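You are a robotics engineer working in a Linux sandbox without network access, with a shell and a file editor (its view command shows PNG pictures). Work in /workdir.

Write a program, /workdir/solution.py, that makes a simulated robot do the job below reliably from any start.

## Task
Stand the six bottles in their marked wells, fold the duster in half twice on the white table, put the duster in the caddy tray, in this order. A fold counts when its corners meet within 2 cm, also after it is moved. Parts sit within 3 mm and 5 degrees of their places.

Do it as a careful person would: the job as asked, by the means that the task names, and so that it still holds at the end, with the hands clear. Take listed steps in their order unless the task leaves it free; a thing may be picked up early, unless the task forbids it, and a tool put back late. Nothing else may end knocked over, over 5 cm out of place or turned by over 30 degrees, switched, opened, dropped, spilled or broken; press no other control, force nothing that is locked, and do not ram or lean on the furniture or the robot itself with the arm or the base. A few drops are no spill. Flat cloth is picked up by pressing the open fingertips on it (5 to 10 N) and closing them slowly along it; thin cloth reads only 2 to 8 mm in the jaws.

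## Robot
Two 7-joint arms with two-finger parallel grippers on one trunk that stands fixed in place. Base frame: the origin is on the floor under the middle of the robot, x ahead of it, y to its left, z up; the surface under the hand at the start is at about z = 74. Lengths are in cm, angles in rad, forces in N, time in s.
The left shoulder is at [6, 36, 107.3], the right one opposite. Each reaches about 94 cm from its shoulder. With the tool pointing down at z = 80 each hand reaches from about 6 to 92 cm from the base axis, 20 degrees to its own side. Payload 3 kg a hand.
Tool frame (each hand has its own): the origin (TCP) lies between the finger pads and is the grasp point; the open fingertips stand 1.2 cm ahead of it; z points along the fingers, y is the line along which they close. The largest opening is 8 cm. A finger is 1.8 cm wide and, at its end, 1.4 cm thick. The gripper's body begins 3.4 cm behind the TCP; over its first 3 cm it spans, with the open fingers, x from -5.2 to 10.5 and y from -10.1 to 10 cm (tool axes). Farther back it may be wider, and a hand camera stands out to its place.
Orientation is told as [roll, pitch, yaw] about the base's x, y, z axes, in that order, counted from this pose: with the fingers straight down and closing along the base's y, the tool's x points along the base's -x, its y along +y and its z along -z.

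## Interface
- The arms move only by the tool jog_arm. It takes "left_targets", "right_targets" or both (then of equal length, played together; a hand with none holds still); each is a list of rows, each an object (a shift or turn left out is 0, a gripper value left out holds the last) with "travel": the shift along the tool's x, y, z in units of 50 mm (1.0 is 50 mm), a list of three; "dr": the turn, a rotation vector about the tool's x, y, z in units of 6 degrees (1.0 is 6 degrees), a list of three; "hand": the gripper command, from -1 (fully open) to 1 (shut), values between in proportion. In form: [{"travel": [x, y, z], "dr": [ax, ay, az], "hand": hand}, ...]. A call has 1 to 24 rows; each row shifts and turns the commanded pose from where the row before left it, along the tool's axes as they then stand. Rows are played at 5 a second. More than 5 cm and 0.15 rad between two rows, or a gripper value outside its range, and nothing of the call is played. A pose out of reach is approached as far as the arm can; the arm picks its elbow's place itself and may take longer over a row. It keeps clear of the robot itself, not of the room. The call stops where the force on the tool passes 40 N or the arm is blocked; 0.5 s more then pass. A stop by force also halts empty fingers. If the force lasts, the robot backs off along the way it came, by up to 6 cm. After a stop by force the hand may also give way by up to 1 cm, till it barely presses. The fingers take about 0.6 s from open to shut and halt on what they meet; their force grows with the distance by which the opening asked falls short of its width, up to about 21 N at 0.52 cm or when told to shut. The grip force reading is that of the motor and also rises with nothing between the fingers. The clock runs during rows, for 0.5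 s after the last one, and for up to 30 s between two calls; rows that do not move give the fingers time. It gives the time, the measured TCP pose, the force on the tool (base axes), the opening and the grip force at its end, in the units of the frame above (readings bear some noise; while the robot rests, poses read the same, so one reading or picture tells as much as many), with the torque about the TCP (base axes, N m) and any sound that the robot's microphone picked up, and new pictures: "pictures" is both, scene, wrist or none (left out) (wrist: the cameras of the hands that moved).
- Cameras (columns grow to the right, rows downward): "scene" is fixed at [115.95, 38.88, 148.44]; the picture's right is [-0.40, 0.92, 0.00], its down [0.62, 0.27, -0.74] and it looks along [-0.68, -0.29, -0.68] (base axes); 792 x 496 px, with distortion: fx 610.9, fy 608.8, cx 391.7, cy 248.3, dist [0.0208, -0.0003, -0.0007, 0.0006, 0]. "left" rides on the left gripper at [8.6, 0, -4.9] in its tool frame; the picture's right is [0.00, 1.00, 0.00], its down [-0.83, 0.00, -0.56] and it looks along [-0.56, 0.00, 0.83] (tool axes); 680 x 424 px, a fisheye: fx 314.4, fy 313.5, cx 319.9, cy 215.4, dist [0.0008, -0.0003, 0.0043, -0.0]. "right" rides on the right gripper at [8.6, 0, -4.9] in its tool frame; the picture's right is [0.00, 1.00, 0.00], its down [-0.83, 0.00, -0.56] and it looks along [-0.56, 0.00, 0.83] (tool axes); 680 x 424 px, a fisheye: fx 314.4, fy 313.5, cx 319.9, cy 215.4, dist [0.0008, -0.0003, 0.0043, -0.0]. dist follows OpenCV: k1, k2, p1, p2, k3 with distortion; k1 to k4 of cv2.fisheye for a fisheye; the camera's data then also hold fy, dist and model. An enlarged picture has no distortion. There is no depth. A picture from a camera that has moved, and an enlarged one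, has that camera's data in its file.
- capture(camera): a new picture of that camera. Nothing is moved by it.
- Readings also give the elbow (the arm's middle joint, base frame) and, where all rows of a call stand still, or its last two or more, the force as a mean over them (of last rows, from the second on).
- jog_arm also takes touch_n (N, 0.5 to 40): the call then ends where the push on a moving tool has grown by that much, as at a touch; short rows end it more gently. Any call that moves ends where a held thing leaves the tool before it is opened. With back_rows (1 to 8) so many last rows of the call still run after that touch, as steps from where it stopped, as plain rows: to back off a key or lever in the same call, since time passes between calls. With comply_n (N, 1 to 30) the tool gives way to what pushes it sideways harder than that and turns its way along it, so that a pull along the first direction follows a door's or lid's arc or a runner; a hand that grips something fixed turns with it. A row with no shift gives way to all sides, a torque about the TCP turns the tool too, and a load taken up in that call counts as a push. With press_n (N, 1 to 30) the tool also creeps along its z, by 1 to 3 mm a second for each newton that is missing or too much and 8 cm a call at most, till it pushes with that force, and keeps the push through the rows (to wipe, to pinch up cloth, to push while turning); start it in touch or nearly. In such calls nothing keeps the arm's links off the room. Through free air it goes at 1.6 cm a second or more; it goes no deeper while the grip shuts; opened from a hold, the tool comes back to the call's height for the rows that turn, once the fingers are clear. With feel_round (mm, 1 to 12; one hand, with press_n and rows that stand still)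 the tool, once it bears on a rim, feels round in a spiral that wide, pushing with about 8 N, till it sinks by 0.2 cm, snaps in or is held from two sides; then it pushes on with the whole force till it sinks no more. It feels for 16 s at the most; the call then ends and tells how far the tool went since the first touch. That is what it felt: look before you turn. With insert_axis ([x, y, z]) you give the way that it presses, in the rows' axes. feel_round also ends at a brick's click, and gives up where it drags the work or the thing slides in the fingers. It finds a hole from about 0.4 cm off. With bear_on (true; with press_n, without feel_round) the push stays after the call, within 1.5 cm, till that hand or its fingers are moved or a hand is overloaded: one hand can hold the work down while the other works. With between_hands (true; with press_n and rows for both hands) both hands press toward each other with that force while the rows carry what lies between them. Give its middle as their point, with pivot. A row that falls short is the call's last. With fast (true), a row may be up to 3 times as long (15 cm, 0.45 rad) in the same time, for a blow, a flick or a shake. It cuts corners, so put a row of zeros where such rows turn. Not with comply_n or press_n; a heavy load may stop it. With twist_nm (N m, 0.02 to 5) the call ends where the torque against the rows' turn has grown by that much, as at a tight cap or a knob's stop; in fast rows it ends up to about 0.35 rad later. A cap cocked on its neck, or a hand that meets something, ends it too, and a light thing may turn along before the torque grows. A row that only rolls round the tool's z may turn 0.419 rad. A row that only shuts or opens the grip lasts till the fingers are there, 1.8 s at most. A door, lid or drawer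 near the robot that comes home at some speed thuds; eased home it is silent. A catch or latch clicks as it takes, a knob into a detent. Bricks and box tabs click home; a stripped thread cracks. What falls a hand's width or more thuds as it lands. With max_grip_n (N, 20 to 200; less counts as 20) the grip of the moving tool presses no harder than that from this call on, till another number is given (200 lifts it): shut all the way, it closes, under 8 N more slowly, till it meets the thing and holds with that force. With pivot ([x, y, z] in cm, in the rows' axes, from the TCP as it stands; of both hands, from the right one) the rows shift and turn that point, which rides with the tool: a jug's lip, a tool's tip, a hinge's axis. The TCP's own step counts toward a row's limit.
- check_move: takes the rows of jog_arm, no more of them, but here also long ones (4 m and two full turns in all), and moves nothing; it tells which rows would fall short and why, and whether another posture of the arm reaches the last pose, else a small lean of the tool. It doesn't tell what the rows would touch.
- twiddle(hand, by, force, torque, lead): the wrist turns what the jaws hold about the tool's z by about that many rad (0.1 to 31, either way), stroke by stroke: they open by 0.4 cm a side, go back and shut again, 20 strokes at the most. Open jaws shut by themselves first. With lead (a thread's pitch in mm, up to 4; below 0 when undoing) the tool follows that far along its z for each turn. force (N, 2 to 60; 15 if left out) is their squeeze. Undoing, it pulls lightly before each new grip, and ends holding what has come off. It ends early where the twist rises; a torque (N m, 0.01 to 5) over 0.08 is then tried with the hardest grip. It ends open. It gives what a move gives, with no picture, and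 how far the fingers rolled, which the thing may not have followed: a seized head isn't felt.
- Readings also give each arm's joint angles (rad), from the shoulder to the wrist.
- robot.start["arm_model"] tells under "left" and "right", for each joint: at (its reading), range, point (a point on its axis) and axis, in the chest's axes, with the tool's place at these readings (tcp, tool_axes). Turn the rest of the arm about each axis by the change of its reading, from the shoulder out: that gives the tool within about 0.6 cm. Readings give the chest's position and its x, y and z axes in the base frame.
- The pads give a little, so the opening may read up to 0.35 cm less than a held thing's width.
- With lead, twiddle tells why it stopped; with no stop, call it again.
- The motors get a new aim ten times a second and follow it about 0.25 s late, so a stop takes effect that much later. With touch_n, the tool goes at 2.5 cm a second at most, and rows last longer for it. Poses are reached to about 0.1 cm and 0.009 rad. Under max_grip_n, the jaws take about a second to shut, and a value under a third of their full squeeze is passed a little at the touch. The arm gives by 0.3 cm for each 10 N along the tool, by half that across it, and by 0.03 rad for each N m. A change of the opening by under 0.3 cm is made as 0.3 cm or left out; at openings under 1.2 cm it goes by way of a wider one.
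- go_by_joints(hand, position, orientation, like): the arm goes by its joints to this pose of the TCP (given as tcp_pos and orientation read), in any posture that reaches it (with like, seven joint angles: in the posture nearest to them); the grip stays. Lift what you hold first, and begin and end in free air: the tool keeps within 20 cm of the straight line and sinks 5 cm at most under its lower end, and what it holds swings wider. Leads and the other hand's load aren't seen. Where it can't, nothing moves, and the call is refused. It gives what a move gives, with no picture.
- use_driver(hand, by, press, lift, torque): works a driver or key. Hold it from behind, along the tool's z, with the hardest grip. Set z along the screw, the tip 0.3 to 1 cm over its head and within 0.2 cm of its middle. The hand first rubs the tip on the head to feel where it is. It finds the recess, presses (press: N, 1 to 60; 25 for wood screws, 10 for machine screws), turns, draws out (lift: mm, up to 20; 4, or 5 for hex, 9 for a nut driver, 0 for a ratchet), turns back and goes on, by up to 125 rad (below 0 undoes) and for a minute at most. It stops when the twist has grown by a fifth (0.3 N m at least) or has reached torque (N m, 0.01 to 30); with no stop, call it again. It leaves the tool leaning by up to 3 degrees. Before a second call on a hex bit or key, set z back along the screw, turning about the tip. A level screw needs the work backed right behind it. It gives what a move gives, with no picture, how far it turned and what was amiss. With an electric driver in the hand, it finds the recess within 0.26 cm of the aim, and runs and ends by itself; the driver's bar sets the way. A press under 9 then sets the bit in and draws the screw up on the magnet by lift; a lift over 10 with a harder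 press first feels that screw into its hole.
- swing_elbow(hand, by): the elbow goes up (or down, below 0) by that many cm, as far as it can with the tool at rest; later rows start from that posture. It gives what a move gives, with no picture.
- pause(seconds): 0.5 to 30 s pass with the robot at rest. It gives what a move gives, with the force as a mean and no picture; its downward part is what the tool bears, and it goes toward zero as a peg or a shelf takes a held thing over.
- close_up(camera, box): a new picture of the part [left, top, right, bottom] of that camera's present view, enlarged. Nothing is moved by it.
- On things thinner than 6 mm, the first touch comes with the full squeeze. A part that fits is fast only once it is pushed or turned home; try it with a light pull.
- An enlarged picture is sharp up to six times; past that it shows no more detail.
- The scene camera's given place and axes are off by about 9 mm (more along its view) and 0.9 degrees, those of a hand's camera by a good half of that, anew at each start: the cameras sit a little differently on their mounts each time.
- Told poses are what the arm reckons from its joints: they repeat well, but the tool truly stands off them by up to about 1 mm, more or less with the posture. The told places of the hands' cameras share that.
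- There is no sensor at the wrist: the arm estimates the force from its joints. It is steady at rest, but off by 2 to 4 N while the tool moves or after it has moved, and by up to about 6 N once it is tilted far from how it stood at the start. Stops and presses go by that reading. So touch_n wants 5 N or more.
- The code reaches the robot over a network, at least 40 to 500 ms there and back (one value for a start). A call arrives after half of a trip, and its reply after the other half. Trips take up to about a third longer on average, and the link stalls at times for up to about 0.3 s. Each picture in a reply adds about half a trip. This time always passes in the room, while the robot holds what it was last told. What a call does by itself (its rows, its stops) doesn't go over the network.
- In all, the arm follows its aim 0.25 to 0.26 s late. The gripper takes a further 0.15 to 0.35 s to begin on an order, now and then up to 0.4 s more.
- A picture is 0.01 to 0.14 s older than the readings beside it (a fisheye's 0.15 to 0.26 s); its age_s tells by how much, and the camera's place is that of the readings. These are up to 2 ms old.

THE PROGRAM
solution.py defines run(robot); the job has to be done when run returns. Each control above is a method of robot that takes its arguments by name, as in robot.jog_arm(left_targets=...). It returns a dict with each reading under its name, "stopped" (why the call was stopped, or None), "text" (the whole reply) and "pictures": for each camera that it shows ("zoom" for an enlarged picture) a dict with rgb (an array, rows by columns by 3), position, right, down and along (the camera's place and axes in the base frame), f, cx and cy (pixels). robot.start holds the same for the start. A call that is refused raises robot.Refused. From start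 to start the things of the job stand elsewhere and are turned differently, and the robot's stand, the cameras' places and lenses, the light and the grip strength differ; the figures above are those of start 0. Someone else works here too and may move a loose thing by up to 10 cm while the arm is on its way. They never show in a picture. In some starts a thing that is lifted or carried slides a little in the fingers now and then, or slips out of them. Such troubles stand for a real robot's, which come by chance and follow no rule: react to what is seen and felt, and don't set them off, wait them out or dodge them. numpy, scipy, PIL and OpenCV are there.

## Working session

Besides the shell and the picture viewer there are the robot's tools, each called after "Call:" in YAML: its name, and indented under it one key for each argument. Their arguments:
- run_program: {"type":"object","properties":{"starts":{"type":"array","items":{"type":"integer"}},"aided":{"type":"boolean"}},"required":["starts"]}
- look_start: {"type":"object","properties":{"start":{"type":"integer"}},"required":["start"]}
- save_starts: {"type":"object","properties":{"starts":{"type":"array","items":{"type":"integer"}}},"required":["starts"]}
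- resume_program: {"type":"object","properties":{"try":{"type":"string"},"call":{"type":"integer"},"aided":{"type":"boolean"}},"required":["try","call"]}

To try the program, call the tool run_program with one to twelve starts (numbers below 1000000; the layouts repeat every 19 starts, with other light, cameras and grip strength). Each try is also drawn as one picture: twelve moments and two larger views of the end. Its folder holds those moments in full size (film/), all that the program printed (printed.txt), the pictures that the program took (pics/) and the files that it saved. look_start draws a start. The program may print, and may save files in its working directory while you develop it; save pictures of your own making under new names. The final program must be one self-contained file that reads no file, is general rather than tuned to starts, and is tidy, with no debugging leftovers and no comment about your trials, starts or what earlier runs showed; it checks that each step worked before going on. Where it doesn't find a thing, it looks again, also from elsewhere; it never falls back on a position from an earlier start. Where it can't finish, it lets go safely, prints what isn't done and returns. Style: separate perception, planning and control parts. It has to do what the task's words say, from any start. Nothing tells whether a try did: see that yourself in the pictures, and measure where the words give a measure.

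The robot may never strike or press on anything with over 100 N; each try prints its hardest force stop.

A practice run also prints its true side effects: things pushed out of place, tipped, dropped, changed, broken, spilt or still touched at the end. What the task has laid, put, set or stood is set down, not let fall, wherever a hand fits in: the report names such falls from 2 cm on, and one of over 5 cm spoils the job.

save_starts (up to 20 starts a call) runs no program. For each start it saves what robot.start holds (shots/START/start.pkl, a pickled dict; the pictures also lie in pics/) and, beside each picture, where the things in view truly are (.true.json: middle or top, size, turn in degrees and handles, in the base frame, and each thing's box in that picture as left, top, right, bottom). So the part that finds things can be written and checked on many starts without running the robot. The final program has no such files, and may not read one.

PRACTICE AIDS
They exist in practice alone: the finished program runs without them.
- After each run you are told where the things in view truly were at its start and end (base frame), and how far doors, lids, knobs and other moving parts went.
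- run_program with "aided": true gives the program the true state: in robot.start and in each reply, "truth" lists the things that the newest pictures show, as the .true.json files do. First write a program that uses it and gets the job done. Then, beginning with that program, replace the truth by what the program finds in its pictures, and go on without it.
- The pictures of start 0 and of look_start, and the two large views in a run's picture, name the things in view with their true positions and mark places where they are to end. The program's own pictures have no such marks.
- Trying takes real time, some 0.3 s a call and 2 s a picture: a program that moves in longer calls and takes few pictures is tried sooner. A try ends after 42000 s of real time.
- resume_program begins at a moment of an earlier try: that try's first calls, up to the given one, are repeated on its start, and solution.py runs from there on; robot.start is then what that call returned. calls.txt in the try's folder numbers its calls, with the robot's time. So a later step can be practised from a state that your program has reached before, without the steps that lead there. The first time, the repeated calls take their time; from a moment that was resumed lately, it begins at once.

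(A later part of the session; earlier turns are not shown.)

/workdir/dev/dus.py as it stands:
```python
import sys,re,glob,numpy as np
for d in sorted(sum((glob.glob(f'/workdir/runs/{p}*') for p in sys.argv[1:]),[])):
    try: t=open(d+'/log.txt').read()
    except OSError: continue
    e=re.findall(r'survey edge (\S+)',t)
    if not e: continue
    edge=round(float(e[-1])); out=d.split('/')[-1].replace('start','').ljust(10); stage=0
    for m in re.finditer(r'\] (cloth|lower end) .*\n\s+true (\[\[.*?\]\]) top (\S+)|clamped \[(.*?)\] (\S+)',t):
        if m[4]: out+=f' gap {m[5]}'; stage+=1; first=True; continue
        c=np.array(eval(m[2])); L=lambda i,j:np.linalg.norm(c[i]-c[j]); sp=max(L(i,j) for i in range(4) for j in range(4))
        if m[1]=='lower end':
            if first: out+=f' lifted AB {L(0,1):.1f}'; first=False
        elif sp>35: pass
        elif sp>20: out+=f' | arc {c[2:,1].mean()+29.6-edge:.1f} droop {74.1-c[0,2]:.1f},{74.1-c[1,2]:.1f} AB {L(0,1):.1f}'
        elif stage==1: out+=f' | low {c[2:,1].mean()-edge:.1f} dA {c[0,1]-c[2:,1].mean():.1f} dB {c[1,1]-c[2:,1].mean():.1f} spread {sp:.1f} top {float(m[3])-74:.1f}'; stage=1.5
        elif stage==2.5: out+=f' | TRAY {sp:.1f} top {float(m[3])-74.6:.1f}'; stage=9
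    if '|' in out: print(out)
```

Call:
run_program:
  starts: [104,112,113,114,115,116,117,118,119,120,121,122]
  aided: true

```text
start 104: the program ran to its end; ended at 363 s after 169 calls; force stops 0; side effects: none; picture: runs/047_start104/film.png
truly, at the start (base frame, cm): wood oil bottle middle [68.9, 19.7, 78.3], turned 131.0 degrees; door cleaner bottle middle [57.7, 18.7, 78.3], turned 80.0 degrees; navy paint bottle middle [34.9, 24.3, 77.8], turned 104.0 degrees; grey paint bottle middle [83.5, 20.7, 77.8], turned 9.0 degrees; cherry stain bottle middle [75.0, 22.3, 78.0], turned 157.0 degrees; wood glue bottle middle [52.5, 24.0, 78.3], turned -169.0 degrees; duster middle [69.3, -2.4, 74.1], its own corners [[83.7, 12.6, 74.1], [54.4, 12.0, 74.2], [54.7, -17.7, 74.1], [84.5, -17.0, 74.2]], 100% lying open; white table top [84.0, -6.0, 74.0], turned -180.0 degrees; caddy tray top [39.5, 0.8, 74.6], turned -180.0 degrees; leaflet middle [53.1, -28.0, 87.3], turned -176.0 degrees; care caddy middle [39.5, 3.3, 75.5], turned -180.0 degrees
truly, at the end (base frame, cm): wood oil bottle middle [49.8, 13.7, 78.9], turned 123.0 degrees; door cleaner bottle middle [45.1, 13.7, 78.9], turned 80.0 degrees; navy paint bottle middle [40.7, 13.8, 78.4], turned 103.0 degrees; grey paint bottle middle [36.7, 13.7, 78.4], turned 10.0 degrees; cherry stain bottle middle [32.6, 13.7, 78.6], turned 157.0 degrees; wood glue bottle middle [28.8, 13.8, 78.9], turned -169.0 degrees; duster middle [39.2, 0.5, 75.0], its own corners [[46.7, 7.4, 75.1], [46.5, 7.2, 75.4], [45.8, 7.3, 74.7], [46.3, 7.4, 74.9]], 27% lying open; white table top [84.0, -6.0, 74.0], turned -180.0 degrees; caddy tray top [39.5, 0.8, 74.6], turned -180.0 degrees; leaflet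 middle [53.1, -28.0, 87.3], turned -176.0 degrees; care caddy middle [39.5, 3.3, 75.5], turned -180.0 degrees
truly, parts that move: brown mailer right inner wall turns from 90 (shut) to 0 (open) degrees: 0 at the start, 0 to 0 on the way, 0 at the end; brown mailer right wall top turns from 90 (shut) to 0 (open) degrees: 0 at the start, 0 to 0 on the way, 0 at the end; brown mailer right front ear turns from 90 (shut) to 0 (open) degrees: -0 at the start, -0 to -0 on the way, -0 at the end; brown mailer right outer wall turns from 90 (shut) to 0 (open) degrees: -0 at the start, -0 to -0 on the way, -0 at the end; brown mailer right back ear turns from 90 (shut) to 0 (open) degrees: 0 at the start, 0 to 0 on the way, 0 at the end; brown mailer front wall turns from 90 (shut) to 0 (open) degrees: 0 at the start, 0 to 0 on the way, 0 at the end; brown mailer right lid wing turns from 90 (shut) to 0 (open) degrees: 0 at the start, 0 to 0 on the way, 0 at the end
Done: the bottles stand in their wells and the folded duster lies in the tray.

start 112: the program ran to its end; ended at 363 s after 168 calls; force stops 0; side effects: none; picture: runs/047_start112/film.png
truly, at the start (base frame, cm): wood oil bottle middle [57.8, 17.4, 78.3], turned 126.0 degrees; door cleaner bottle middle [65.8, 17.5, 78.3], turned -20.0 degrees; navy paint bottle middle [41.2, 16.2, 77.8], turned 62.0 degrees; grey paint bottle middle [76.6, 19.5, 77.8], turned 154.0 degrees; cherry stain bottle middle [77.3, 14.8, 78.0], turned 15.0 degrees; wood glue bottle middle [49.1, 18.0, 78.3], turned -162.0 degrees; duster middle [75.6, -7.0, 74.1], its own corners [[89.8, 8.2, 74.1], [60.5, 7.3, 74.2], [61.2, -22.3, 74.6], [91.0, -21.4, 74.2]], 100% lying open; white table top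 [84.0, -11.0, 74.0], turned -180.0 degrees; caddy tray top [39.5, -4.1, 74.6], turned -180.0 degrees; leaflet middle [49.2, -32.7, 87.3], turned -177.0 degrees; care caddy middle [39.5, -1.7, 75.5], turned -180.0 degrees
truly, at the end (base frame, cm): wood oil bottle middle [49.6, 8.8, 78.9], turned 125.0 degrees; door cleaner bottle middle [45.0, 8.8, 78.9], turned -19.0 degrees; navy paint bottle middle [40.7, 8.7, 78.4], turned 62.0 degrees; grey paint bottle middle [36.7, 8.8, 78.4], turned 154.0 degrees; cherry stain bottle middle [32.6, 8.8, 78.6], turned 46.0 degrees; wood glue bottle middle [28.7, 8.8, 78.9], turned -163.0 degrees; duster middle [39.5, -4.0, 75.0], its own corners [[46.9, 3.1, 74.9], [46.8, 3.0, 75.2], [46.1, 2.6, 74.7], [46.9, 2.2, 74.8]], 26% lying open; white table top [84.0, -11.0, 74.0], turned -180.0 degrees; caddy tray top [39.5, -4.1, 74.6], turned -180.0 degrees; leaflet middle [49.2, -32.7, 87.3], turned -177.0 degrees
truly, parts that move: brown mailer right inner wall turns from 90 (shut) to 0 (open) degrees: 0 at the start, 0 to 0 on the way, 0 at the end; brown mailer right wall top turns from 90 (shut) to 0 (open) degrees: 0 at the start, 0 to 0 on the way, 0 at the end; brown mailer right front ear turns from 90 (shut) to 0 (open) degrees: -0 at the start, -0 to -0 on the way, -0 at the end; brown mailer right outer wall turns from 90 (shut) to 0 (open) degrees: -0 at the start, -0 to -0 on the way, -0 at the end; brown mailer right back ear turns from 90 (shut) to 0 (open) degrees: 0 at the start, 0 to 0 on the way, 0 at the end; brown mailer right lid wing turns from 90 (shut) to 0 (open) degrees: 0 at the start, 0 to 0 on the way, 0 at the end
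Done: the bottles stand in their wells and the folded duster lies in the tray.

start 113: the program ran to its end; ended at 487 s after 221 calls; force stops 0; side effects: none; picture: runs/047_start113/film.png
truly, at the start (base frame, cm): wood oil bottle middle [35.3, 22.8, 78.3], turned -145.0 degrees; door cleaner bottle middle [89.7, 25.4, 78.3], turned -65.0 degrees; navy paint bottle middle [66.8, 18.6, 77.8], turned 5.0 degrees; grey paint bottle middle [76.2, 19.0, 77.8], turned 108.0 degrees; cherry stain bottle middle [60.0, 20.1, 78.0], turned -67.0 degrees; wood glue bottle middle [47.2, 23.8, 78.3], turned -175.0 degrees; duster middle [71.3, -0.2, 74.1], its own corners [[83.2, 16.8, 74.1], [54.4, 11.8, 74.2], [59.2, -17.5, 74.1], [88.5, -12.4, 74.2]], 100% lying open; white table top [84.0, -6.0, 74.0], turned -180.0 degrees; caddy tray top [39.5, 0.9, 74.6], turned -180.0 degrees; leaflet middle [57.0, -27.1, 87.3], turned 175.0 degrees; care caddy middle [39.5, 3.3, 75.5], turned -180.0 degrees
truly, at the end (base frame, cm): wood oil bottle middle [49.6, 13.9, 78.9], turned -70.0 degrees; door cleaner bottle middle [44.9, 13.8, 78.9], turned -56.0 degrees; navy paint bottle middle [40.7, 13.8, 78.4], turned 5.0 degrees; grey paint bottle middle [36.6, 13.8, 78.4], turned 104.0 degrees; cherry stain bottle middle [32.6, 13.9, 78.6], turned -66.0 degrees; wood glue bottle middle [28.8, 13.8, 78.9], turned -168.0 degrees; duster middle [39.2, 1.1, 75.0], its own corners [[46.5, 8.3, 74.9], [46.3, 8.2, 75.3], [45.4, 8.3, 74.7], [46.6, 7.3, 74.7]], 27% lying open; white table top [84.0, -6.0, 74.0], turned -180.0 degrees; caddy tray top [39.5, 0.9, 74.6], turned -180.0 degrees; leaflet middle [57.0, -27.1, 87.3], turned 175.0 degrees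; care caddy middle [39.5, 3.3, 75.5], turned -180.0 degrees
truly, parts that move: brown mailer right inner wall turns from 90 (shut) to 0 (open) degrees: 0 at the start, 0 to 0 on the way, 0 at the end; brown mailer right wall top turns from 90 (shut) to 0 (open) degrees: 0 at the start, 0 to 0 on the way, 0 at the end; brown mailer right front ear turns from 90 (shut) to 0 (open) degrees: -0 at the start, -0 to -0 on the way, -0 at the end; brown mailer right outer wall turns from 90 (shut) to 0 (open) degrees: -0 at the start, -0 to -0 on the way, -0 at the end; brown mailer right back ear turns from 90 (shut) to 0 (open) degrees: 0 at the start, 0 to 0 on the way, 0 at the end; brown mailer front wall turns from 90 (shut) to 0 (open) degrees: 0 at the start, 0 to 0 on the way, 0 at the end; brown mailer right lid wing turns from 90 (shut) to 0 (open) degrees: 0 at the start, 0 to 0 on the way, 0 at the end
Setback: the hand lost what it held
Done: the bottles stand in their wells and the folded duster lies in the tray.

start 114: the program ran to its end; ended at 378 s after 173 calls; force stops 0; side effects: none; picture: runs/047_start114/film.png
truly, at the start (base frame, cm): wood oil bottle middle [63.5, 20.4, 78.3], turned 177.0 degrees; door cleaner bottle middle [69.1, 19.8, 78.3], turned -100.0 degrees; navy paint bottle middle [30.7, 20.5, 77.8], turned 26.0 degrees; grey paint bottle middle [79.6, 19.3, 77.8], turned -15.0 degrees; cherry stain bottle middle [54.0, 21.7, 78.0], turned 157.0 degrees; wood glue bottle middle [48.1, 24.3, 78.3], turned 165.0 degrees; duster middle [71.2, -0.4, 74.1], its own corners [[87.3, 12.7, 74.1], [58.2, 15.8, 74.2], [54.8, -13.7, 74.1], [84.4, -16.8, 74.2]], 100% lying open; white table top [84.0, -6.0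, 74.0], turned -180.0 degrees; caddy tray top [39.5, 0.9, 74.6], turned -180.0 degrees; leaflet middle [51.8, -27.9, 87.3], turned 176.0 degrees; paint sample block middle [95.7, -4.5, 74.9], turned -87.0 degrees; care caddy middle [39.5, 3.3, 75.5], turned -180.0 degrees
truly, at the end (base frame, cm): wood oil bottle middle [49.7, 13.8, 78.9], turned 177.0 degrees; door cleaner bottle middle [45.1, 13.8, 78.9], turned -101.0 degrees; navy paint bottle middle [40.8, 13.8, 78.4], turned 27.0 degrees; grey paint bottle middle [36.7, 13.8, 78.4], turned -15.0 degrees; cherry stain bottle middle [32.6, 13.8, 78.6], turned 157.0 degrees; wood glue bottle middle [28.7, 13.8, 78.9], turned 169.0 degrees; duster middle [40.4, 0.9, 75.0], its own corners [[47.9, 7.5, 75.1], [47.8, 7.3, 75.3], [46.9, 7.9, 74.7], [47.8, 7.6, 74.9]], 26% lying open; white table top [84.0, -6.0, 74.0], turned -180.0 degrees; caddy tray top [39.5, 0.9, 74.6], turned -180.0 degrees; leaflet middle [51.8, -27.9, 87.3], turned 176.0 degrees; care caddy middle [39.5, 3.3, 75.5], turned -180.0 degrees
truly, parts that move: brown mailer right inner wall turns from 90 (shut) to 0 (open) degrees: 0 at the start, 0 to 0 on the way, 0 at the end; brown mailer right wall top turns from 90 (shut) to 0 (open) degrees: 0 at the start, 0 to 0 on the way, 0 at the end; brown mailer right front ear turns from 90 (shut) to 0 (open) degrees: -0 at the start, -0 to -0 on the way, -0 at the end; brown mailer right outer wall turns from 90 (shut) to 0 (open) degrees: -0 at the start, -0 to -0 on the way, -0 at the end; brown mailer right back ear turns from 90 (shut) to 0 (open) degrees: 0 at the start, 0 to 0 on the way, 0 at the end; brown mailer right lid wing turns from 90 (shut) to 0 (open) degrees: 0 at the start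, 0 to 0 on the way, 0 at the end
Done: the bottles stand in their wells and the folded duster lies in the tray.

start 115: the program ran to its end; ended at 388 s after 185 calls; force stops 0; side effects: none; picture: runs/047_start115/film.png
truly, at the start (base frame, cm): wood oil bottle middle [57.6, 19.0, 78.3], turned 159.0 degrees; door cleaner bottle middle [88.3, 14.6, 78.3], turned -172.0 degrees; navy paint bottle middle [33.4, 19.9, 77.8], turned -74.0 degrees; grey paint bottle middle [76.8, 22.5, 77.8], turned 131.0 degrees; cherry stain bottle middle [63.7, 23.2, 78.0], turned 103.0 degrees; wood glue bottle middle [40.9, 20.9, 78.3], turned 151.0 degrees; duster middle [72.0, -0.7, 74.1], its own corners [[85.1, 15.4, 74.1], [56.0, 12.5, 74.2], [58.7, -17.1, 74.1], [88.3, -14.0, 74.2]], 100% lying open; white table top [84.0, -6.0, 74.0], turned -180.0 degrees; caddy tray top [39.5, 0.9, 74.6], turned -180.0 degrees; leaflet middle [51.9, -27.7, 87.3], turned -177.0 degrees; care caddy middle [39.5, 3.3, 75.5], turned -180.0 degrees
truly, at the end (base frame, cm): wood oil bottle middle [49.6, 13.8, 78.9], turned 159.0 degrees; door cleaner bottle middle [45.1, 13.8, 78.9], turned -171.0 degrees; navy paint bottle middle [40.7, 13.7, 78.4], turned -75.0 degrees; grey paint bottle middle [36.7, 13.8, 78.4], turned 131.0 degrees; cherry stain bottle middle [32.6, 13.8, 78.6], turned 103.0 degrees; wood glue bottle middle [28.7, 13.8, 78.9], turned 150.0 degrees; duster middle [40.1, 0.2, 75.0], its own corners [[47.9, 6.6, 75.0], [47.8, 6.3, 75.4], [46.9, 7.0, 74.7], [47.9, 6.6, 74.8]], 27% lying open; white table top [84.0, -6.0, 74.0], turned -180.0 degrees; caddy tray top [39.5, 0.9, 74.6], turned -180.0 degrees; leaflet middle [51.9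, -27.7, 87.3], turned -177.0 degrees; care caddy middle [39.5, 3.3, 75.5], turned -180.0 degrees
truly, parts that move: brown mailer right inner wall turns from 90 (shut) to 0 (open) degrees: 0 at the start, 0 to 0 on the way, 0 at the end; brown mailer right wall top turns from 90 (shut) to 0 (open) degrees: 0 at the start, 0 to 0 on the way, 0 at the end; brown mailer right front ear turns from 90 (shut) to 0 (open) degrees: -0 at the start, -0 to -0 on the way, -0 at the end; brown mailer right outer wall turns from 90 (shut) to 0 (open) degrees: -0 at the start, -0 to -0 on the way, -0 at the end; brown mailer right back ear turns from 90 (shut) to 0 (open) degrees: 0 at the start, 0 to 0 on the way, 0 at the end; brown mailer right lid wing turns from 90 (shut) to 0 (open) degrees: 0 at the start, 0 to 0 on the way, 0 at the end
Done: the bottles stand in their wells and the folded duster lies in the tray.

start 116: the program ran to its end; ended at 380 s after 170 calls; force stops 0; side effects: none; picture: runs/047_start116/film.png
truly, at the start (base frame, cm): wood oil bottle middle [55.1, 11.8, 78.3], turned 169.0 degrees; door cleaner bottle middle [71.2, 9.2, 78.3], turned 178.0 degrees; navy paint bottle middle [61.3, 14.3, 77.8], turned -178.0 degrees; grey paint bottle middle [68.6, 15.0, 77.8], turned 154.0 degrees; cherry stain bottle middle [79.2, 8.7, 78.0], turned -19.0 degrees; wood glue bottle middle [40.9, 11.7, 78.3], turned -173.0 degrees; duster middle [72.1, -10.5, 74.1], its own corners [[87.3, 3.6, 74.1], [58.0, 4.8, 74.2], [56.6, -24.9, 74.1], [86.4, -26.0, 74.2]], 100% lying open; white table top [84.0, -16.0, 74.0], turned -180.0 degrees; caddy tray top [39.5, -9.1, 74.6], turned -180.0 degrees; leaflet middle [61.0,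 -38.9, 87.3], turned 178.0 degrees; care caddy middle [39.5, -6.7, 75.5], turned -180.0 degrees
truly, at the end (base frame, cm): wood oil bottle middle [49.8, 3.9, 78.9], turned 169.0 degrees; door cleaner bottle middle [45.0, 3.9, 78.9], turned 173.0 degrees; navy paint bottle middle [40.8, 3.9, 78.4], turned 168.0 degrees; grey paint bottle middle [36.7, 3.9, 78.4], turned 154.0 degrees; cherry stain bottle middle [32.6, 3.9, 78.6], turned -79.0 degrees; wood glue bottle middle [28.7, 3.8, 78.9], turned -172.0 degrees; duster middle [39.0, -8.9, 75.0], its own corners [[46.2, -1.8, 75.0], [46.0, -1.9, 75.3], [45.6, -2.1, 74.7], [46.0, -2.0, 74.9]], 25% lying open; white table top [84.0, -16.0, 74.0], turned -180.0 degrees; caddy tray top [39.5, -9.1, 74.6], turned -180.0 degrees; leaflet middle [61.0, -38.9, 87.3], turned 178.0 degrees
truly, parts that move: brown mailer right inner wall turns from 90 (shut) to 0 (open) degrees: 0 at the start, 0 to 0 on the way, 0 at the end; brown mailer right wall top turns from 90 (shut) to 0 (open) degrees: 0 at the start, 0 to 0 on the way, 0 at the end; brown mailer right front ear turns from 90 (shut) to 0 (open) degrees: -0 at the start, -0 to -0 on the way, -0 at the end; brown mailer right outer wall turns from 90 (shut) to 0 (open) degrees: -0 at the start, -0 to -0 on the way, -0 at the end; brown mailer right back ear turns from 90 (shut) to 0 (open) degrees: 0 at the start, 0 to 0 on the way, 0 at the end; brown mailer right lid wing turns from 90 (shut) to 0 (open) degrees: 0 at the start, 0 to 0 on the way, 0 at the end
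Done: the bottles stand in their wells and the folded duster lies in the tray.

start 117: the program ran to its end; ended at 428 s after 188 calls; force stops 0; side effects: none; picture: runs/047_start117/film.png
truly, at the start (base frame, cm): wood oil bottle middle [54.0, 25.2, 78.3], turned -176.0 degrees; door cleaner bottle middle [70.3, 25.5, 78.3], turned -132.0 degrees; navy paint bottle middle [38.7, 28.0, 77.8], turned -74.0 degrees; grey paint bottle middle [88.1, 19.4, 77.8], turned 60.0 degrees; cherry stain bottle middle [62.3, 28.3, 78.0], turned 10.0 degrees; wood glue bottle middle [45.5, 25.8, 78.3], turned -170.0 degrees; duster middle [71.7, 4.5, 74.1], its own corners [[84.8, 20.6, 74.1], [55.6, 17.6, 74.2], [58.4, -11.9, 74.1], [88.0, -8.8, 74.2]], 100% lying open; white table top [84.0, -1.0, 74.0], turned -180.0 degrees; caddy tray top [39.5, 5.8, 74.6], turned -180.0 degrees; care caddy middle [39.5, 8.3, 75.5], turned -180.0 degrees; leaflet middle [61.6, -25.3, 87.3], turned -179.0 degrees
truly, at the end (base frame, cm): wood oil bottle middle [49.6, 18.8, 78.9], turned -176.0 degrees; door cleaner bottle middle [45.0, 18.8, 78.9], turned -131.0 degrees; navy paint bottle middle [40.8, 18.7, 78.4], turned -74.0 degrees; grey paint bottle middle [36.6, 18.8, 78.4], turned 59.0 degrees; cherry stain bottle middle [32.6, 18.8, 78.6], turned 11.0 degrees; wood glue bottle middle [28.7, 18.8, 78.9], turned 129.0 degrees; duster middle [40.6, 5.7, 75.0], its own corners [[47.9, 12.6, 75.0], [47.9, 12.3, 75.3], [46.9, 12.9, 74.7], [48.0, 12.7, 74.8]], 26% lying open; white table top [84.0, -1.0, 74.0], turned -180.0 degrees; caddy tray top [39.5, 5.8, 74.6], turned -180.0 degrees; leaflet middle [61.6, -25.3, 87.3], turned -179.0 degrees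; care caddy middle [39.5, 8.3, 75.5], turned -180.0 degrees
truly, parts that move: brown mailer right inner wall turns from 90 (shut) to 0 (open) degrees: 0 at the start, 0 to 0 on the way, 0 at the end; brown mailer right wall top turns from 90 (shut) to 0 (open) degrees: 0 at the start, 0 to 0 on the way, 0 at the end; brown mailer right front ear turns from 90 (shut) to 0 (open) degrees: -0 at the start, -0 to -0 on the way, -0 at the end; brown mailer right outer wall turns from 90 (shut) to 0 (open) degrees: -0 at the start, -0 to -0 on the way, -0 at the end; brown mailer right back ear turns from 90 (shut) to 0 (open) degrees: 0 at the start, 0 to 0 on the way, 0 at the end; brown mailer right lid wing turns from 90 (shut) to 0 (open) degrees: 0 at the start, 0 to 0 on the way, 0 at the end
Done: the bottles stand in their wells and the folded duster lies in the tray.

start 118: the program ran to its end; ended at 531 s after 242 calls; force stops 0; side effects: none; picture: runs/047_start118/film.png
truly, at the start (base frame, cm): wood oil bottle middle [55.6, 29.2, 78.3], turned 72.0 degrees; door cleaner bottle middle [72.0, 29.0, 78.3], turned -169.0 degrees; navy paint bottle middle [44.2, 25.7, 77.8], turned -12.0 degrees; grey paint bottle middle [89.2, 27.2, 77.8], turned 58.0 degrees; cherry stain bottle middle [56.8, 23.5, 78.0], turned 85.0 degrees; wood glue bottle middle [49.7, 28.7, 78.3], turned -158.0 degrees; duster middle [69.8, 4.2, 74.1], its own corners [[83.3, 20.0, 74.1], [54.1, 17.8, 74.2], [56.1, -11.8, 74.1], [85.7, -9.6, 74.2]], 100% lying open; white table top [84.0, -1.0, 74.0], turned -180.0 degrees; caddy tray top [39.5, 5.9, 74.6], turned -180.0 degrees; leaflet middle [54.6, -23.9, 87.3], turned 179.0 degrees; care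 caddy middle [39.5, 8.3, 75.5], turned -180.0 degrees
truly, at the end (base frame, cm): wood oil bottle middle [49.7, 18.9, 78.9], turned 72.0 degrees; door cleaner bottle middle [45.1, 18.9, 78.9], turned -169.0 degrees; navy paint bottle middle [40.8, 18.9, 78.4], turned -42.0 degrees; grey paint bottle middle [36.6, 18.9, 78.4], turned 56.0 degrees; cherry stain bottle middle [32.7, 18.9, 78.6], turned 115.0 degrees; wood glue bottle middle [28.8, 18.9, 78.9], turned -173.0 degrees; duster middle [39.4, 5.7, 75.0], its own corners [[47.1, 12.2, 75.1], [47.0, 12.1, 75.2], [46.0, 12.8, 74.7], [46.5, 12.6, 74.8]], 26% lying open; white table top [84.0, -1.0, 74.0], turned -180.0 degrees; caddy tray top [39.5, 5.9, 74.6], turned 180.0 degrees; leaflet middle [54.6, -23.9, 87.3], turned 179.0 degrees; care caddy middle [39.5, 8.3, 75.5], turned 180.0 degrees
truly, parts that move: brown mailer right inner wall turns from 90 (shut) to 0 (open) degrees: 0 at the start, 0 to 0 on the way, 0 at the end; brown mailer right wall top turns from 90 (shut) to 0 (open) degrees: 0 at the start, 0 to 0 on the way, 0 at the end; brown mailer right front ear turns from 90 (shut) to 0 (open) degrees: -0 at the start, -0 to -0 on the way, -0 at the end; brown mailer right outer wall turns from 90 (shut) to 0 (open) degrees: -0 at the start, -0 to -0 on the way, -0 at the end; brown mailer right back ear turns from 90 (shut) to 0 (open) degrees: 0 at the start, 0 to 0 on the way, 0 at the end; brown mailer front wall turns from 90 (shut) to 0 (open) degrees: 0 at the start, 0 to 0 on the way, 0 at the end; brown mailer right lid wing turns from 90 (shut) to 0 (open) degrees: 0 at the start, 0 to 0 on the way, 0 at the end
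Setback: the hand lost what it held
Done: the bottles stand in their wells and the folded duster lies in the tray.

start 119: the program ran to its end; ended at 382 s after 200 calls; force stops 0; side effects: none; picture: runs/047_start119/film.png
truly, at the start (base frame, cm): wood oil bottle middle [63.3, 29.2, 78.3], turned 92.0 degrees; door cleaner bottle middle [70.6, 32.9, 78.3], turned 158.0 degrees; navy paint bottle middle [42.2, 33.4, 77.8], turned 171.0 degrees; grey paint bottle middle [88.7, 34.3, 77.8], turned -22.0 degrees; cherry stain bottle middle [33.6, 34.9, 78.0], turned -100.0 degrees; wood glue bottle middle [48.9, 30.4, 78.3], turned 173.0 degrees; duster middle [74.5, 8.6, 74.1], its own corners [[89.1, 23.3, 74.1], [59.8, 23.3, 74.2], [59.6, -6.4, 74.1], [89.4, -6.3, 74.2]], 100% lying open; white table top [84.0, 4.0, 74.0], turned -180.0 degrees; caddy tray top [39.5, 10.8, 74.6], turned -180.0 degrees; leaflet middle [51.2, -18.7, 87.3], turned 179.0 degrees; care caddy middle [39.5, 13.3, 75.5], turned -180.0 degrees
truly, at the end (base frame, cm): wood oil bottle middle [49.7, 23.8, 78.9], turned 92.0 degrees; door cleaner bottle middle [45.1, 23.8, 78.9], turned 158.0 degrees; navy paint bottle middle [40.8, 23.8, 78.4], turned -174.0 degrees; grey paint bottle middle [36.7, 23.7, 78.4], turned -15.0 degrees; cherry stain bottle middle [32.8, 23.7, 78.6], turned -101.0 degrees; wood glue bottle middle [28.8, 23.7, 78.9], turned 143.0 degrees; duster middle [39.3, 10.5, 75.0], its own corners [[46.7, 17.4, 75.1], [46.5, 17.2, 75.3], [45.8, 17.8, 74.7], [46.3, 17.6, 74.8]], 27% lying open; white table top [84.0, 4.0, 74.0], turned -180.0 degrees; caddy tray top [39.5, 10.8, 74.6], turned -180.0 degrees; leaflet middle [51.2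, -18.7, 87.3], turned 179.0 degrees; care caddy middle [39.5, 13.3, 75.5], turned -180.0 degrees
truly, parts that move: brown mailer right inner wall turns from 90 (shut) to 0 (open) degrees: 0 at the start, 0 to 0 on the way, 0 at the end; brown mailer right wall top turns from 90 (shut) to 0 (open) degrees: 0 at the start, 0 to 0 on the way, 0 at the end; brown mailer right front ear turns from 90 (shut) to 0 (open) degrees: -0 at the start, -0 to -0 on the way, -0 at the end; brown mailer right outer wall turns from 90 (shut) to 0 (open) degrees: -0 at the start, -0 to -0 on the way, -0 at the end; brown mailer right back ear turns from 90 (shut) to 0 (open) degrees: 0 at the start, 0 to 0 on the way, 0 at the end; brown mailer front wall turns from 90 (shut) to 0 (open) degrees: 0 at the start, 0 to 0 on the way, 0 at the end; brown mailer right lid wing turns from 90 (shut) to 0 (open) degrees: 0 at the start, 0 to 0 on the way, 0 at the end
Done: the bottles stand in their wells and the folded duster lies in the tray.

start 120: the program ran to its end; ended at 359 s after 172 calls; force stops 0; side effects: none; picture: runs/047_start120/film.png
truly, at the start (base frame, cm): wood oil bottle middle [34.9, 21.8, 78.3], turned -55.0 degrees; door cleaner bottle middle [84.0, 21.9, 78.3], turned -142.0 degrees; navy paint bottle middle [44.2, 21.5, 77.8], turned 180.0 degrees; grey paint bottle middle [68.6, 20.3, 77.8], turned -175.0 degrees; cherry stain bottle middle [58.1, 20.8, 78.0], turned 145.0 degrees; wood glue bottle middle [53.4, 22.5, 78.3], turned 162.0 degrees; duster middle [73.6, -0.4, 74.1], its own corners [[86.1, 16.1, 74.1], [57.1, 12.2, 74.2], [60.9, -17.3, 74.1], [90.3, -13.2, 74.2]], 100% lying open; white table top [84.0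, -6.0, 74.0], turned -180.0 degrees; caddy tray top [39.5, 0.8, 74.6], turned -180.0 degrees; leaflet middle [52.3, -28.7, 87.3], turned 177.0 degrees; paint sample block middle [95.7, -4.5, 74.9], turned -87.0 degrees; care caddy middle [39.5, 3.3, 75.5], turned -180.0 degrees
truly, at the end (base frame, cm): wood oil bottle middle [49.6, 13.8, 78.9], turned -56.0 degrees; door cleaner bottle middle [45.1, 13.9, 78.9], turned -143.0 degrees; navy paint bottle middle [40.8, 13.8, 78.4], turned 179.0 degrees; grey paint bottle middle [36.6, 13.8, 78.4], turned -174.0 degrees; cherry stain bottle middle [32.6, 13.7, 78.6], turned 146.0 degrees; wood glue bottle middle [28.7, 13.8, 78.9], turned -124.0 degrees; duster middle [40.1, 0.9, 75.0], its own corners [[47.4, 8.1, 74.9], [47.2, 8.1, 75.3], [46.6, 7.6, 74.7], [47.5, 7.2, 74.7]], 26% lying open; white table top [84.0, -6.0, 74.0], turned -180.0 degrees; caddy tray top [39.5, 0.9, 74.6], turned -180.0 degrees; leaflet middle [52.3, -28.7, 87.3], turned 177.0 degrees; care caddy middle [39.5, 3.3, 75.5], turned -180.0 degrees
truly, parts that move: brown mailer right inner wall turns from 90 (shut) to 0 (open) degrees: 0 at the start, 0 to 0 on the way, 0 at the end; brown mailer right wall top turns from 90 (shut) to 0 (open) degrees: 0 at the start, 0 to 0 on the way, 0 at the end; brown mailer right front ear turns from 90 (shut) to 0 (open) degrees: -0 at the start, -0 to -0 on the way, -0 at the end; brown mailer right outer wall turns from 90 (shut) to 0 (open) degrees: -0 at the start, -0 to -0 on the way, -0 at the end; brown mailer right back ear turns from 90 (shut) to 0 (open) degrees: 0 at the start, 0 to 0 on the way, 0 at the end; brown mailer right lid wing turns from 90 (shut) to 0 (open) degrees: 0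 at the start, 0 to 0 on the way, 0 at the end
Done: the bottles stand in their wells and the folded duster lies in the tray.

start 121: the program ran to its end; ended at 378 s after 172 calls; force stops 0; side effects: none; picture: runs/047_start121/film.png
truly, at the start (base frame, cm): wood oil bottle middle [57.2, 13.3, 78.3], turned -175.0 degrees; door cleaner bottle middle [69.8, 17.0, 78.3], turned -132.0 degrees; navy paint bottle middle [42.8, 16.6, 77.8], turned -74.0 degrees; grey paint bottle middle [58.4, 18.6, 77.8], turned 62.0 degrees; cherry stain bottle middle [63.4, 16.7, 78.0], turned -177.0 degrees; wood glue bottle middle [48.2, 19.1, 78.3], turned -170.0 degrees; duster middle [73.3, -5.1, 74.1], its own corners [[83.8, 12.8, 74.1], [55.4, 5.4, 74.2], [62.7, -23.3, 74.1], [91.5, -15.8, 74.2]], 100% lying open; white table top [84.0, -11.0, 74.0], turned -180.0 degrees; caddy tray top [39.5, -4.1, 74.6], turned -180.0 degrees; leaflet middle [49.3, -31.9, 87.3], turned 172.0 degrees; care caddy middle [39.5, -1.7, 75.5], turned -180.0 degrees
truly, at the end (base frame, cm): wood oil bottle middle [49.7, 8.8, 78.9], turned 154.0 degrees; door cleaner bottle middle [45.0, 8.8, 78.9], turned -132.0 degrees; navy paint bottle middle [40.8, 8.8, 78.4], turned -75.0 degrees; grey paint bottle middle [36.8, 8.7, 78.4], turned 61.0 degrees; cherry stain bottle middle [32.8, 8.8, 78.6], turned -177.0 degrees; wood glue bottle middle [28.7, 8.9, 78.9], turned -169.0 degrees; duster middle [39.3, -4.3, 75.0], its own corners [[47.0, 2.5, 75.0], [46.7, 2.5, 75.3], [45.8, 2.4, 74.7], [46.9, 2.1, 74.8]], 26% lying open; white table top [84.0, -11.0, 74.0], turned -180.0 degrees; caddy tray top [39.5, -4.1, 74.6], turned -180.0 degrees; leaflet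 middle [49.3, -31.9, 87.3], turned 172.0 degrees
truly, parts that move: brown mailer right inner wall turns from 90 (shut) to 0 (open) degrees: 0 at the start, 0 to 0 on the way, 0 at the end; brown mailer right wall top turns from 90 (shut) to 0 (open) degrees: 0 at the start, 0 to 0 on the way, 0 at the end; brown mailer right front ear turns from 90 (shut) to 0 (open) degrees: -0 at the start, -0 to -0 on the way, -0 at the end; brown mailer right outer wall turns from 90 (shut) to 0 (open) degrees: -0 at the start, -0 to -0 on the way, -0 at the end; brown mailer right back ear turns from 90 (shut) to 0 (open) degrees: 0 at the start, 0 to 0 on the way, 0 at the end; brown mailer right lid wing turns from 90 (shut) to 0 (open) degrees: 0 at the start, 0 to 0 on the way, 0 at the end
Done: the bottles stand in their wells and the folded duster lies in the tray.

start 122: the program ran to its end; ended at 349 s after 171 calls; force stops 0; side effects: none; picture: runs/047_start122/film.png
truly, at the start (base frame, cm): wood oil bottle middle [65.9, 21.0, 78.3], turned 144.0 degrees; door cleaner bottle middle [83.8, 19.1, 78.3], turned 2.0 degrees; navy paint bottle middle [35.7, 20.9, 77.8], turned 168.0 degrees; grey paint bottle middle [81.1, 24.3, 77.8], turned 74.0 degrees; cherry stain bottle middle [44.6, 20.6, 78.0], turned -162.0 degrees; wood glue bottle middle [49.6, 19.8, 78.3], turned 180.0 degrees; duster middle [73.2, 0.3, 74.1], its own corners [[88.2, 14.7, 74.1], [58.9, 15.4, 74.2], [57.9, -14.3, 74.1], [87.7, -15.0, 74.2]], 100% lying open; white table top [84.0, -6.0, 74.0], turned -180.0 degrees; caddy tray top [39.5, 0.9, 74.6], turned -180.0 degrees; leaflet middle [58.6, -28.0, 87.3], turned -176.0 degrees; care caddy middle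 [39.5, 3.3, 75.5], turned -180.0 degrees
truly, at the end (base frame, cm): wood oil bottle middle [49.6, 13.8, 78.9], turned 145.0 degrees; door cleaner bottle middle [45.1, 13.8, 78.9], turned 3.0 degrees; navy paint bottle middle [40.7, 13.8, 78.4], turned 169.0 degrees; grey paint bottle middle [36.6, 13.9, 78.4], turned 12.0 degrees; cherry stain bottle middle [32.6, 13.8, 78.6], turned -162.0 degrees; wood glue bottle middle [28.8, 13.8, 78.9], turned 179.0 degrees; duster middle [40.2, 0.9, 75.0], its own corners [[47.6, 7.9, 75.0], [47.5, 7.5, 75.3], [46.8, 7.8, 74.7], [47.7, 7.7, 74.8]], 26% lying open; white table top [84.0, -6.0, 74.0], turned -180.0 degrees; caddy tray top [39.5, 0.9, 74.6], turned -180.0 degrees; leaflet middle [58.6, -28.0, 87.3], turned -176.0 degrees; care caddy middle [39.5, 3.3, 75.5], turned -180.0 degrees
truly, parts that move: brown mailer right inner wall turns from 90 (shut) to 0 (open) degrees: 0 at the start, 0 to 0 on the way, 0 at the end; brown mailer right wall top turns from 90 (shut) to 0 (open) degrees: 0 at the start, 0 to 0 on the way, 0 at the end; brown mailer right front ear turns from 90 (shut) to 0 (open) degrees: -0 at the start, -0 to -0 on the way, -0 at the end; brown mailer right outer wall turns from 90 (shut) to 0 (open) degrees: -0 at the start, -0 to -0 on the way, -0 at the end; brown mailer right back ear turns from 90 (shut) to 0 (open) degrees: 0 at the start, 0 to 0 on the way, 0 at the end; brown mailer right lid wing turns from 90 (shut) to 0 (open) degrees: 0 at the start, 0 to 0 on the way, 0 at the end
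Done: the bottles stand in their wells and the folded duster lies in the tray.
```

```bash
cd /workdir && python dev/dus.py 047; for s in 113 118; do echo == $s; grep -v "sight\|inward\|held\|lowered True\|true \[\|cloth" runs/047_start$s/log.txt | cut -c1-210; done; grep -c "HIT\|lowered False" runs/047_*/log.txt
```

```text
047_104    | arc 2.4 droop 1.0,1.1 AB 0.5 gap 0.28 lifted AB 1.3 | low -12.1 dA -0.4 dB 0.1 spread 1.0 top 1.5 gap 0.46 | TRAY 1.0 top 1.9
047_112    | arc 2.2 droop 0.4,0.8 AB 0.7 gap 0.26 lifted AB 3.2 | low -12.1 dA -0.6 dB -0.2 spread 0.8 top 2.5 gap 0.42 | TRAY 1.0 top 2.3
047_113    | arc 1.9 droop 0.3,0.5 AB 0.4 gap 0.26 lifted AB 2.5 | low -12.0 dA -0.5 dB 0.0 spread 0.8 top 1.1 gap 0.42 | TRAY 1.6 top 2.2
047_114    | arc 1.9 droop 0.1,0.5 AB 0.7 gap 0.27 lifted AB 1.3 | low -12.2 dA -0.8 dB -0.8 spread 1.2 top 2.0 gap 0.85 | TRAY 1.2 top 1.9
047_115    | arc 2.2 droop 0.4,0.7 AB 0.8 gap 0.28 lifted AB 1.6 | low -12.2 dA -0.8 dB -0.8 spread 1.1 top 2.5 gap 0.7 | TRAY 1.3 top 1.6
047_116    | arc 2.2 droop 0.6,0.8 AB 0.2 gap 0.27 lifted AB 2.3 | low -11.8 dA -0.2 dB 0.2 spread 0.7 top 1.4 gap 0.46 | TRAY 0.7 top 1.8
047_117    | arc 1.9 droop 0.2,0.5 AB 0.6 gap 0.26 lifted AB 1.3 | low -12.2 dA -0.9 dB -0.6 spread 1.1 top 1.6 gap 0.67 | TRAY 1.3 top 1.7
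047_118    | arc 1.9 droop 0.2,0.6 AB 0.7 gap 0.27 lifted AB 1.1 | low -12.4 dA -0.3 dB -0.1 spread 1.0 top 1.4 gap 0.41 | TRAY 1.3 top 2.0
047_119    | arc 2.2 droop 0.7,1.0 AB 0.6 gap 0.27 lifted AB 3.5 | low -11.9 dA -0.2 dB 0.2 spread 0.8 top 1.6 gap 0.62 | TRAY 1.1 top 1.5
047_120    | arc 2.0 droop 0.3,0.7 AB 0.6 gap 0.28 lifted AB 3.2 | low -12.4 dA -0.6 dB -0.3 spread 0.9 top 1.8 gap 0.42 | TRAY 1.1 top 2.1
047_121    | arc 1.9 droop 0.2,0.5 AB 0.8 gap 0.27 lifted AB 1.1 | low -12.1 dA -0.9 dB -0.8 spread 1.2 top 2.7 gap 0.41 | TRAY 1.2 top 2.0
047_122    | arc 2.2 droop 0.3,0.7 AB 0.9 gap 0.27 lifted AB 1.1 | low -12.1 dA -0.8 dB -0.8 spread 1.2 top 2.7 gap 0.65 | TRAY 1.0 top 1.7
== 113
[3] rest right [ 47.99 -38.01 111.98] [0.087, -0.426, -0.12, 2.379, -0.052, 1.185, -0.003]
[26] mount [ 0.13 -0.24 -1.03] [-0.59  0.21 -0.46] [39.41  3.41  0.   77.04] [39.5, 3.3, 75.5]
[39] survey edge 28.158285412587983 [0.232, 0.541, -0.166, 1.569, 0.096, 1.042, -1.531]
    oil [35.17 22.84 78.34] [0. 0. 1.] err [-0.13  0.04  0.04] tilt 0
    cleaner [89.81 25.51 78.34] [0. 0. 1.] err [0.11 0.11 0.04] tilt 0
    navy paint [66.79 18.69 77.84] [0. 0. 1.] err [-0.01  0.09  0.04] tilt 0
    grey paint [76.19 19.03 77.84] [0. 0. 1.] err [-0.01  0.03  0.04] tilt 0
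    stain [59.94 20.13 78.09] [0. 0. 1.] err [-0.06  0.03  0.09] tilt 0
    glue [47.1  23.86 78.34] [0. 0. 1.] err [-0.1   0.06  0.04] tilt 0
[56] took stain [ 0.05  0.01 -2.88] [-0.03 -0.02  5.22] 2.35 err [-0.06  0.02 -0.01] tilt 0
[87] took grey paint [ 0.28 -0.   -2.45] [-0.82 -0.04  5.07] 2.51 err [-0.02  0.01 -0.06] tilt 0
[119] took navy paint [-0.1  0.  -2.5] [-0.18  0.07  5.1 ] 2.77 err [-0.    0.07  0.04] tilt 0
[147] took glue [-0.03  0.03 -2.85] [-0.13  0.01  5.75] 1.54 err [-0.05  0.04  0.04] tilt 0
[177] took oil [ 0.07 -0.09 -2.78] [-0.02 -0.13  5.82] 3.45 err [-0.16 -0.01  0.04] tilt 0
[201] rest left [ 50.05  34.   106.02] [0.009, -0.311, 0.035, 2.436, 0.01, 1.012, 0.038]
[221] rest left [ 50.02  34.03 105.83] [0.103, -0.309, -0.054, 2.438, -0.021, 1.005, 0.066]
[249] wells 5 [39.35  3.43  0.   77.04]
[249] survey edge 28.108285412588128 [0.871, -0.405, -0.609, 2.883, -0.058, 0.531, -1.223]
    cleaner [85.48 14.55 75.64] [-0.2  -0.98  0.  ] err [0.08 0.05 0.04] tilt 90
[249] rescue cleaner (np.float64(3.8), array([85.48, 14.55, 75.96]), 1.97, array([ 0.17, -0.4 , -0.9 ]), 6.8)
[275] examined cleaner [85.38 14.51 75.64] [-0.24 -0.97  0.  ] err [-0.02  0.01  0.04] tilt 90
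[275] rescue cleaner (np.float64(2.2), array([85.02, 13.05, 75.96]), 0.73, array([ 0.32,  0.29, -0.9 ]), 6.8)
[293] took cleaner [ 2.54  0.   -0.94] [-5.22  0.    2.75] 2.97 err [ 0.7  -0.4   0.04] tilt 90
[305]   HIT [0.01 0.11 2.1 ]
[313] rest left [ 50.05  34.01 105.89] [0.681, -0.375, -0.6, 2.431, -0.241, 1.033, 0.237]
[313] set aside [68.   21.61 78.34] [0. 0. 1.]
[328] took cleaner [-0.07 -0.03 -2.82] [-0.07 -0.04  5.78] 3.01 err [0.01 0.02 0.04] tilt 0
[348] wells 6 [39.34  3.41  0.   77.04]
[364] low look [[83.0, 16.7], [54.4, 11.8], [59.8, -16.0], [86.5, -7.6]]
[371] pinched [(array([69.71,  9.66, 75.53]), 0.2), (array([72.95, -9.66, 75.5 ]), 0.2)]
[391] rest right [ 48.   -37.99 112.  ] [-0.103, -0.426, 0.049, 2.382, 0.023, 1.182, -0.065]
[399] rest left [ 49.93  33.97 106.04] [0.88, -0.449, -0.778, 2.429, -0.363, 1.063, 0.332]
[408] clamped [64.11 29.72 74.19] 0.26 [-3.0, -1.9, -3.1]
[412] lower end [64.35 15.08] [64.15 14.22] [64.05 35.1  88.25] 0.26 
[415] lower end [64.25 15.44] [64.35 15.86] [64.07 35.87 88.22] 0.26 
[417] lower end [64.35 15.89] [64.25 15.86] [64.12 36.26 88.24] 0.26 
[432] wells 6 [39.31  3.44  0.   77.04]
[442] rest left [ 50.04  33.99 106.03] [0.009, -0.309, 0.035, 2.435, 0.014, 1.014, 0.035]
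[450] clamped [64.19 29.81 74.15] 0.42 [-2.7, -4.7, -2.0]
[477] wells 6 [39.33  3.44  0.   77.04]
[487] rest left [ 50.04  33.96 106.01] [0.014, -0.309, 0.031, 2.435, 0.009, 1.014, 0.042]
Done: the bottles stand in their wells and the folded duster lies in the tray.
== 118
[3] rest right [ 47.94 -38.01 112.01] [0.29, -0.447, -0.3, 2.379, -0.133, 1.196, 0.065]
[24] mount [-0.46  0.12 -0.71] [-0.68  0.16  0.25] [39.35  8.27 -0.01 77.07] [39.5, 8.3, 75.5]
[36] survey edge 32.917558534862536 [0.202, 0.534, -0.213, 1.585, 0.124, 1.033, -1.613]
    oil [55.61 29.02 78.37] [0. 0. 1.] err [ 0.01 -0.18  0.07] tilt 0
    cleaner [72.13 28.65 78.37] [0. 0. 1.] err [ 0.13 -0.35  0.07] tilt 0
    navy paint [44.17 25.56 77.87] [0. 0. 1.] err [-0.03 -0.14  0.07] tilt 0
    grey paint [89.52 26.75 77.87] [0. 0. 1.] err [ 0.32 -0.45  0.07] tilt 0
    stain [56.75 23.18 78.12] [0. 0. 1.] err [-0.05 -0.32  0.12] tilt 0
    glue [49.65 28.71 78.37] [0. 0. 1.] err [-0.05  0.01  0.07] tilt 0
[51] took navy paint [ 0.01 -0.08 -2.88] [-0.02 -0.06  4.72] 2.88 err [-0.06 -0.08  0.07] tilt 0
[78] took stain [ 0.4  -0.04 -2.92] [-0.79 -0.02  5.09] 2.35 err [-0.02 -0.1   0.02] tilt 0
[106] took oil [-0.04 -0.06 -2.81] [-0.29  0.05  5.78] 3.46 err [ 0.11 -0.11  0.08] tilt 0
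[136] took cleaner [-0.13 -0.05 -2.8 ] [-0.18 -0.04  5.8 ] 3.02 err [ 0.03 -0.12  0.07] tilt 0
[164] took glue [ 0.38 -0.09 -2.47] [-0.92 -0.07  6.04] 1.97 err [-0.02 -0.11  0.07] tilt 0
[201] rest left [ 50.    33.91 105.81] [0.531, -0.347, -0.461, 2.438, -0.178, 1.018, 0.183]
[229] wells 5 [39.28  8.34 -0.01 77.07]
[229] survey edge 32.86755853486268 [1.218, -0.84, -1.239, 2.845, -0.85, 0.819, -0.81]
    grey paint [87.55 19.07 75.37] [-0.04 -1.    0.  ] err [-0.15 -0.43  0.07] tilt 90
[258] rest left [ 50.05  33.99 106.01] [-0.063, -0.312, 0.101, 2.436, 0.038, 1.012, 0.012]
[258] rescue grey paint (np.float64(3.8), array([87.51, 18.07, 76.  ]), 2.13, array([ 0.23, -0.37, -0.9 ]), 6.1)
[270] examined grey paint [87.8  19.15 75.37] [-0.03 -1.    0.  ] err [ 0.1  -0.35  0.07] tilt 90
[270] rescue grey paint (np.float64(3.8), array([87.8 , 19.15, 76.  ]), 2.14, array([ 0.23, -0.37, -0.9 ]), 6.1)
[294] took grey paint [3.2 0.  2.2] [-3.65  0.   -1.1 ] 2.45 err [ 0.09 -0.36  0.07] tilt 90
[304]   HIT [ 0.07 -0.01  1.63]
[312] rest left [ 49.98  33.93 105.84] [0.077, -0.307, -0.028, 2.436, -0.01, 1.014, 0.056]
[312] set aside [68.   24.87 75.37] [-0. -1. -0.]
[312] rescue grey paint (np.float64(0.3), array([68.  , 23.87, 75.94]), 1.57, array([ 0.  ,  0.3 , -0.96]), 4.0)
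[325] examined grey paint [68.09 25.57 75.37] [ 0.03 -1.    0.  ] err [-0.01 -0.13  0.07] tilt 90
[325] rescue grey paint (np.float64(0.3), array([68.11, 24.57, 75.94]), 1.6, array([-0.01,  0.3 , -0.96]), 4.0)
[347] took grey paint [ 2.86 -0.   -0.41] [-4.38 -0.    1.88] 2.45 err [-0.01 -0.13  0.07] tilt 90
[358]   HIT [0.06 0.01 1.53]
[366] rest left [ 49.99  33.93 105.96] [0.485, -0.342, -0.415, 2.438, -0.161, 1.018, 0.173]
[366] set aside [68.   26.37 77.87] [0. 0. 1.]
[378] took grey paint [ 0.31 -0.03 -2.16] [-0.86 -0.07  5.35] 2.46 err [-0.01 -0.14  0.07] tilt 0
[398] wells 6 [39.32  8.4  -0.01 77.07]
[412] low look [[83.0, 19.5], [54.2, 17.6], [57.4, -10.4], [84.5, -4.5]]
[422] pinched [(array([69.21, 14.07, 75.49]), 0.2), (array([70.54, -5.45, 75.49]), 0.21)]
[442] rest right [ 48.   -38.   112.04] [0.382, -0.457, -0.379, 2.375, -0.18, 1.203, 0.105]
[449] rest left [ 50.02  33.94 106.06] [0.646, -0.365, -0.567, 2.424, -0.222, 1.045, 0.222]
[458] clamped [64.34 34.63 74.08] 0.27 [0.6, -1.0, -0.6]
[463] lower end [64.15 19.88] [64.15 19.14] [64.48 39.86 88.29] 0.27 
[465] lower end [64.15 20.29] [64.15 20.62] [64.33 40.61 88.32] 0.27 
[467] lower end [64.15 20.49] [64.15 20.62] [64.3  40.94 88.23] 0.27 
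[481] wells 6 [39.28  8.36 -0.01 77.07]
[485] rest left [ 50.    34.06 105.94] [0.771, -0.398, -0.686, 2.424, -0.283, 1.052, 0.272]
[495] clamped [64.23 34.56 74.13] 0.41 [1.3, -0.3, 0.7]
[522] wells 6 [39.29  8.3  -0.01 77.07]
[531] rest left [ 50.01  33.95 105.99] [-0.054, -0.309, 0.094, 2.433, 0.04, 1.018, 0.012]
Done: the bottles stand in their wells and the folded duster lies in the tray.
runs/047_start104/log.txt:0
runs/047_start112/log.txt:0
runs/047_start113/log.txt:1
runs/047_start114/log.txt:0
runs/047_start115/log.txt:1
runs/047_start116/log.txt:0
runs/047_start117/log.txt:1
runs/047_start118/log.txt:2
runs/047_start119/log.txt:3
runs/047_start120/log.txt:0
runs/047_start121/log.txt:0
runs/047_start122/log.txt:0
```

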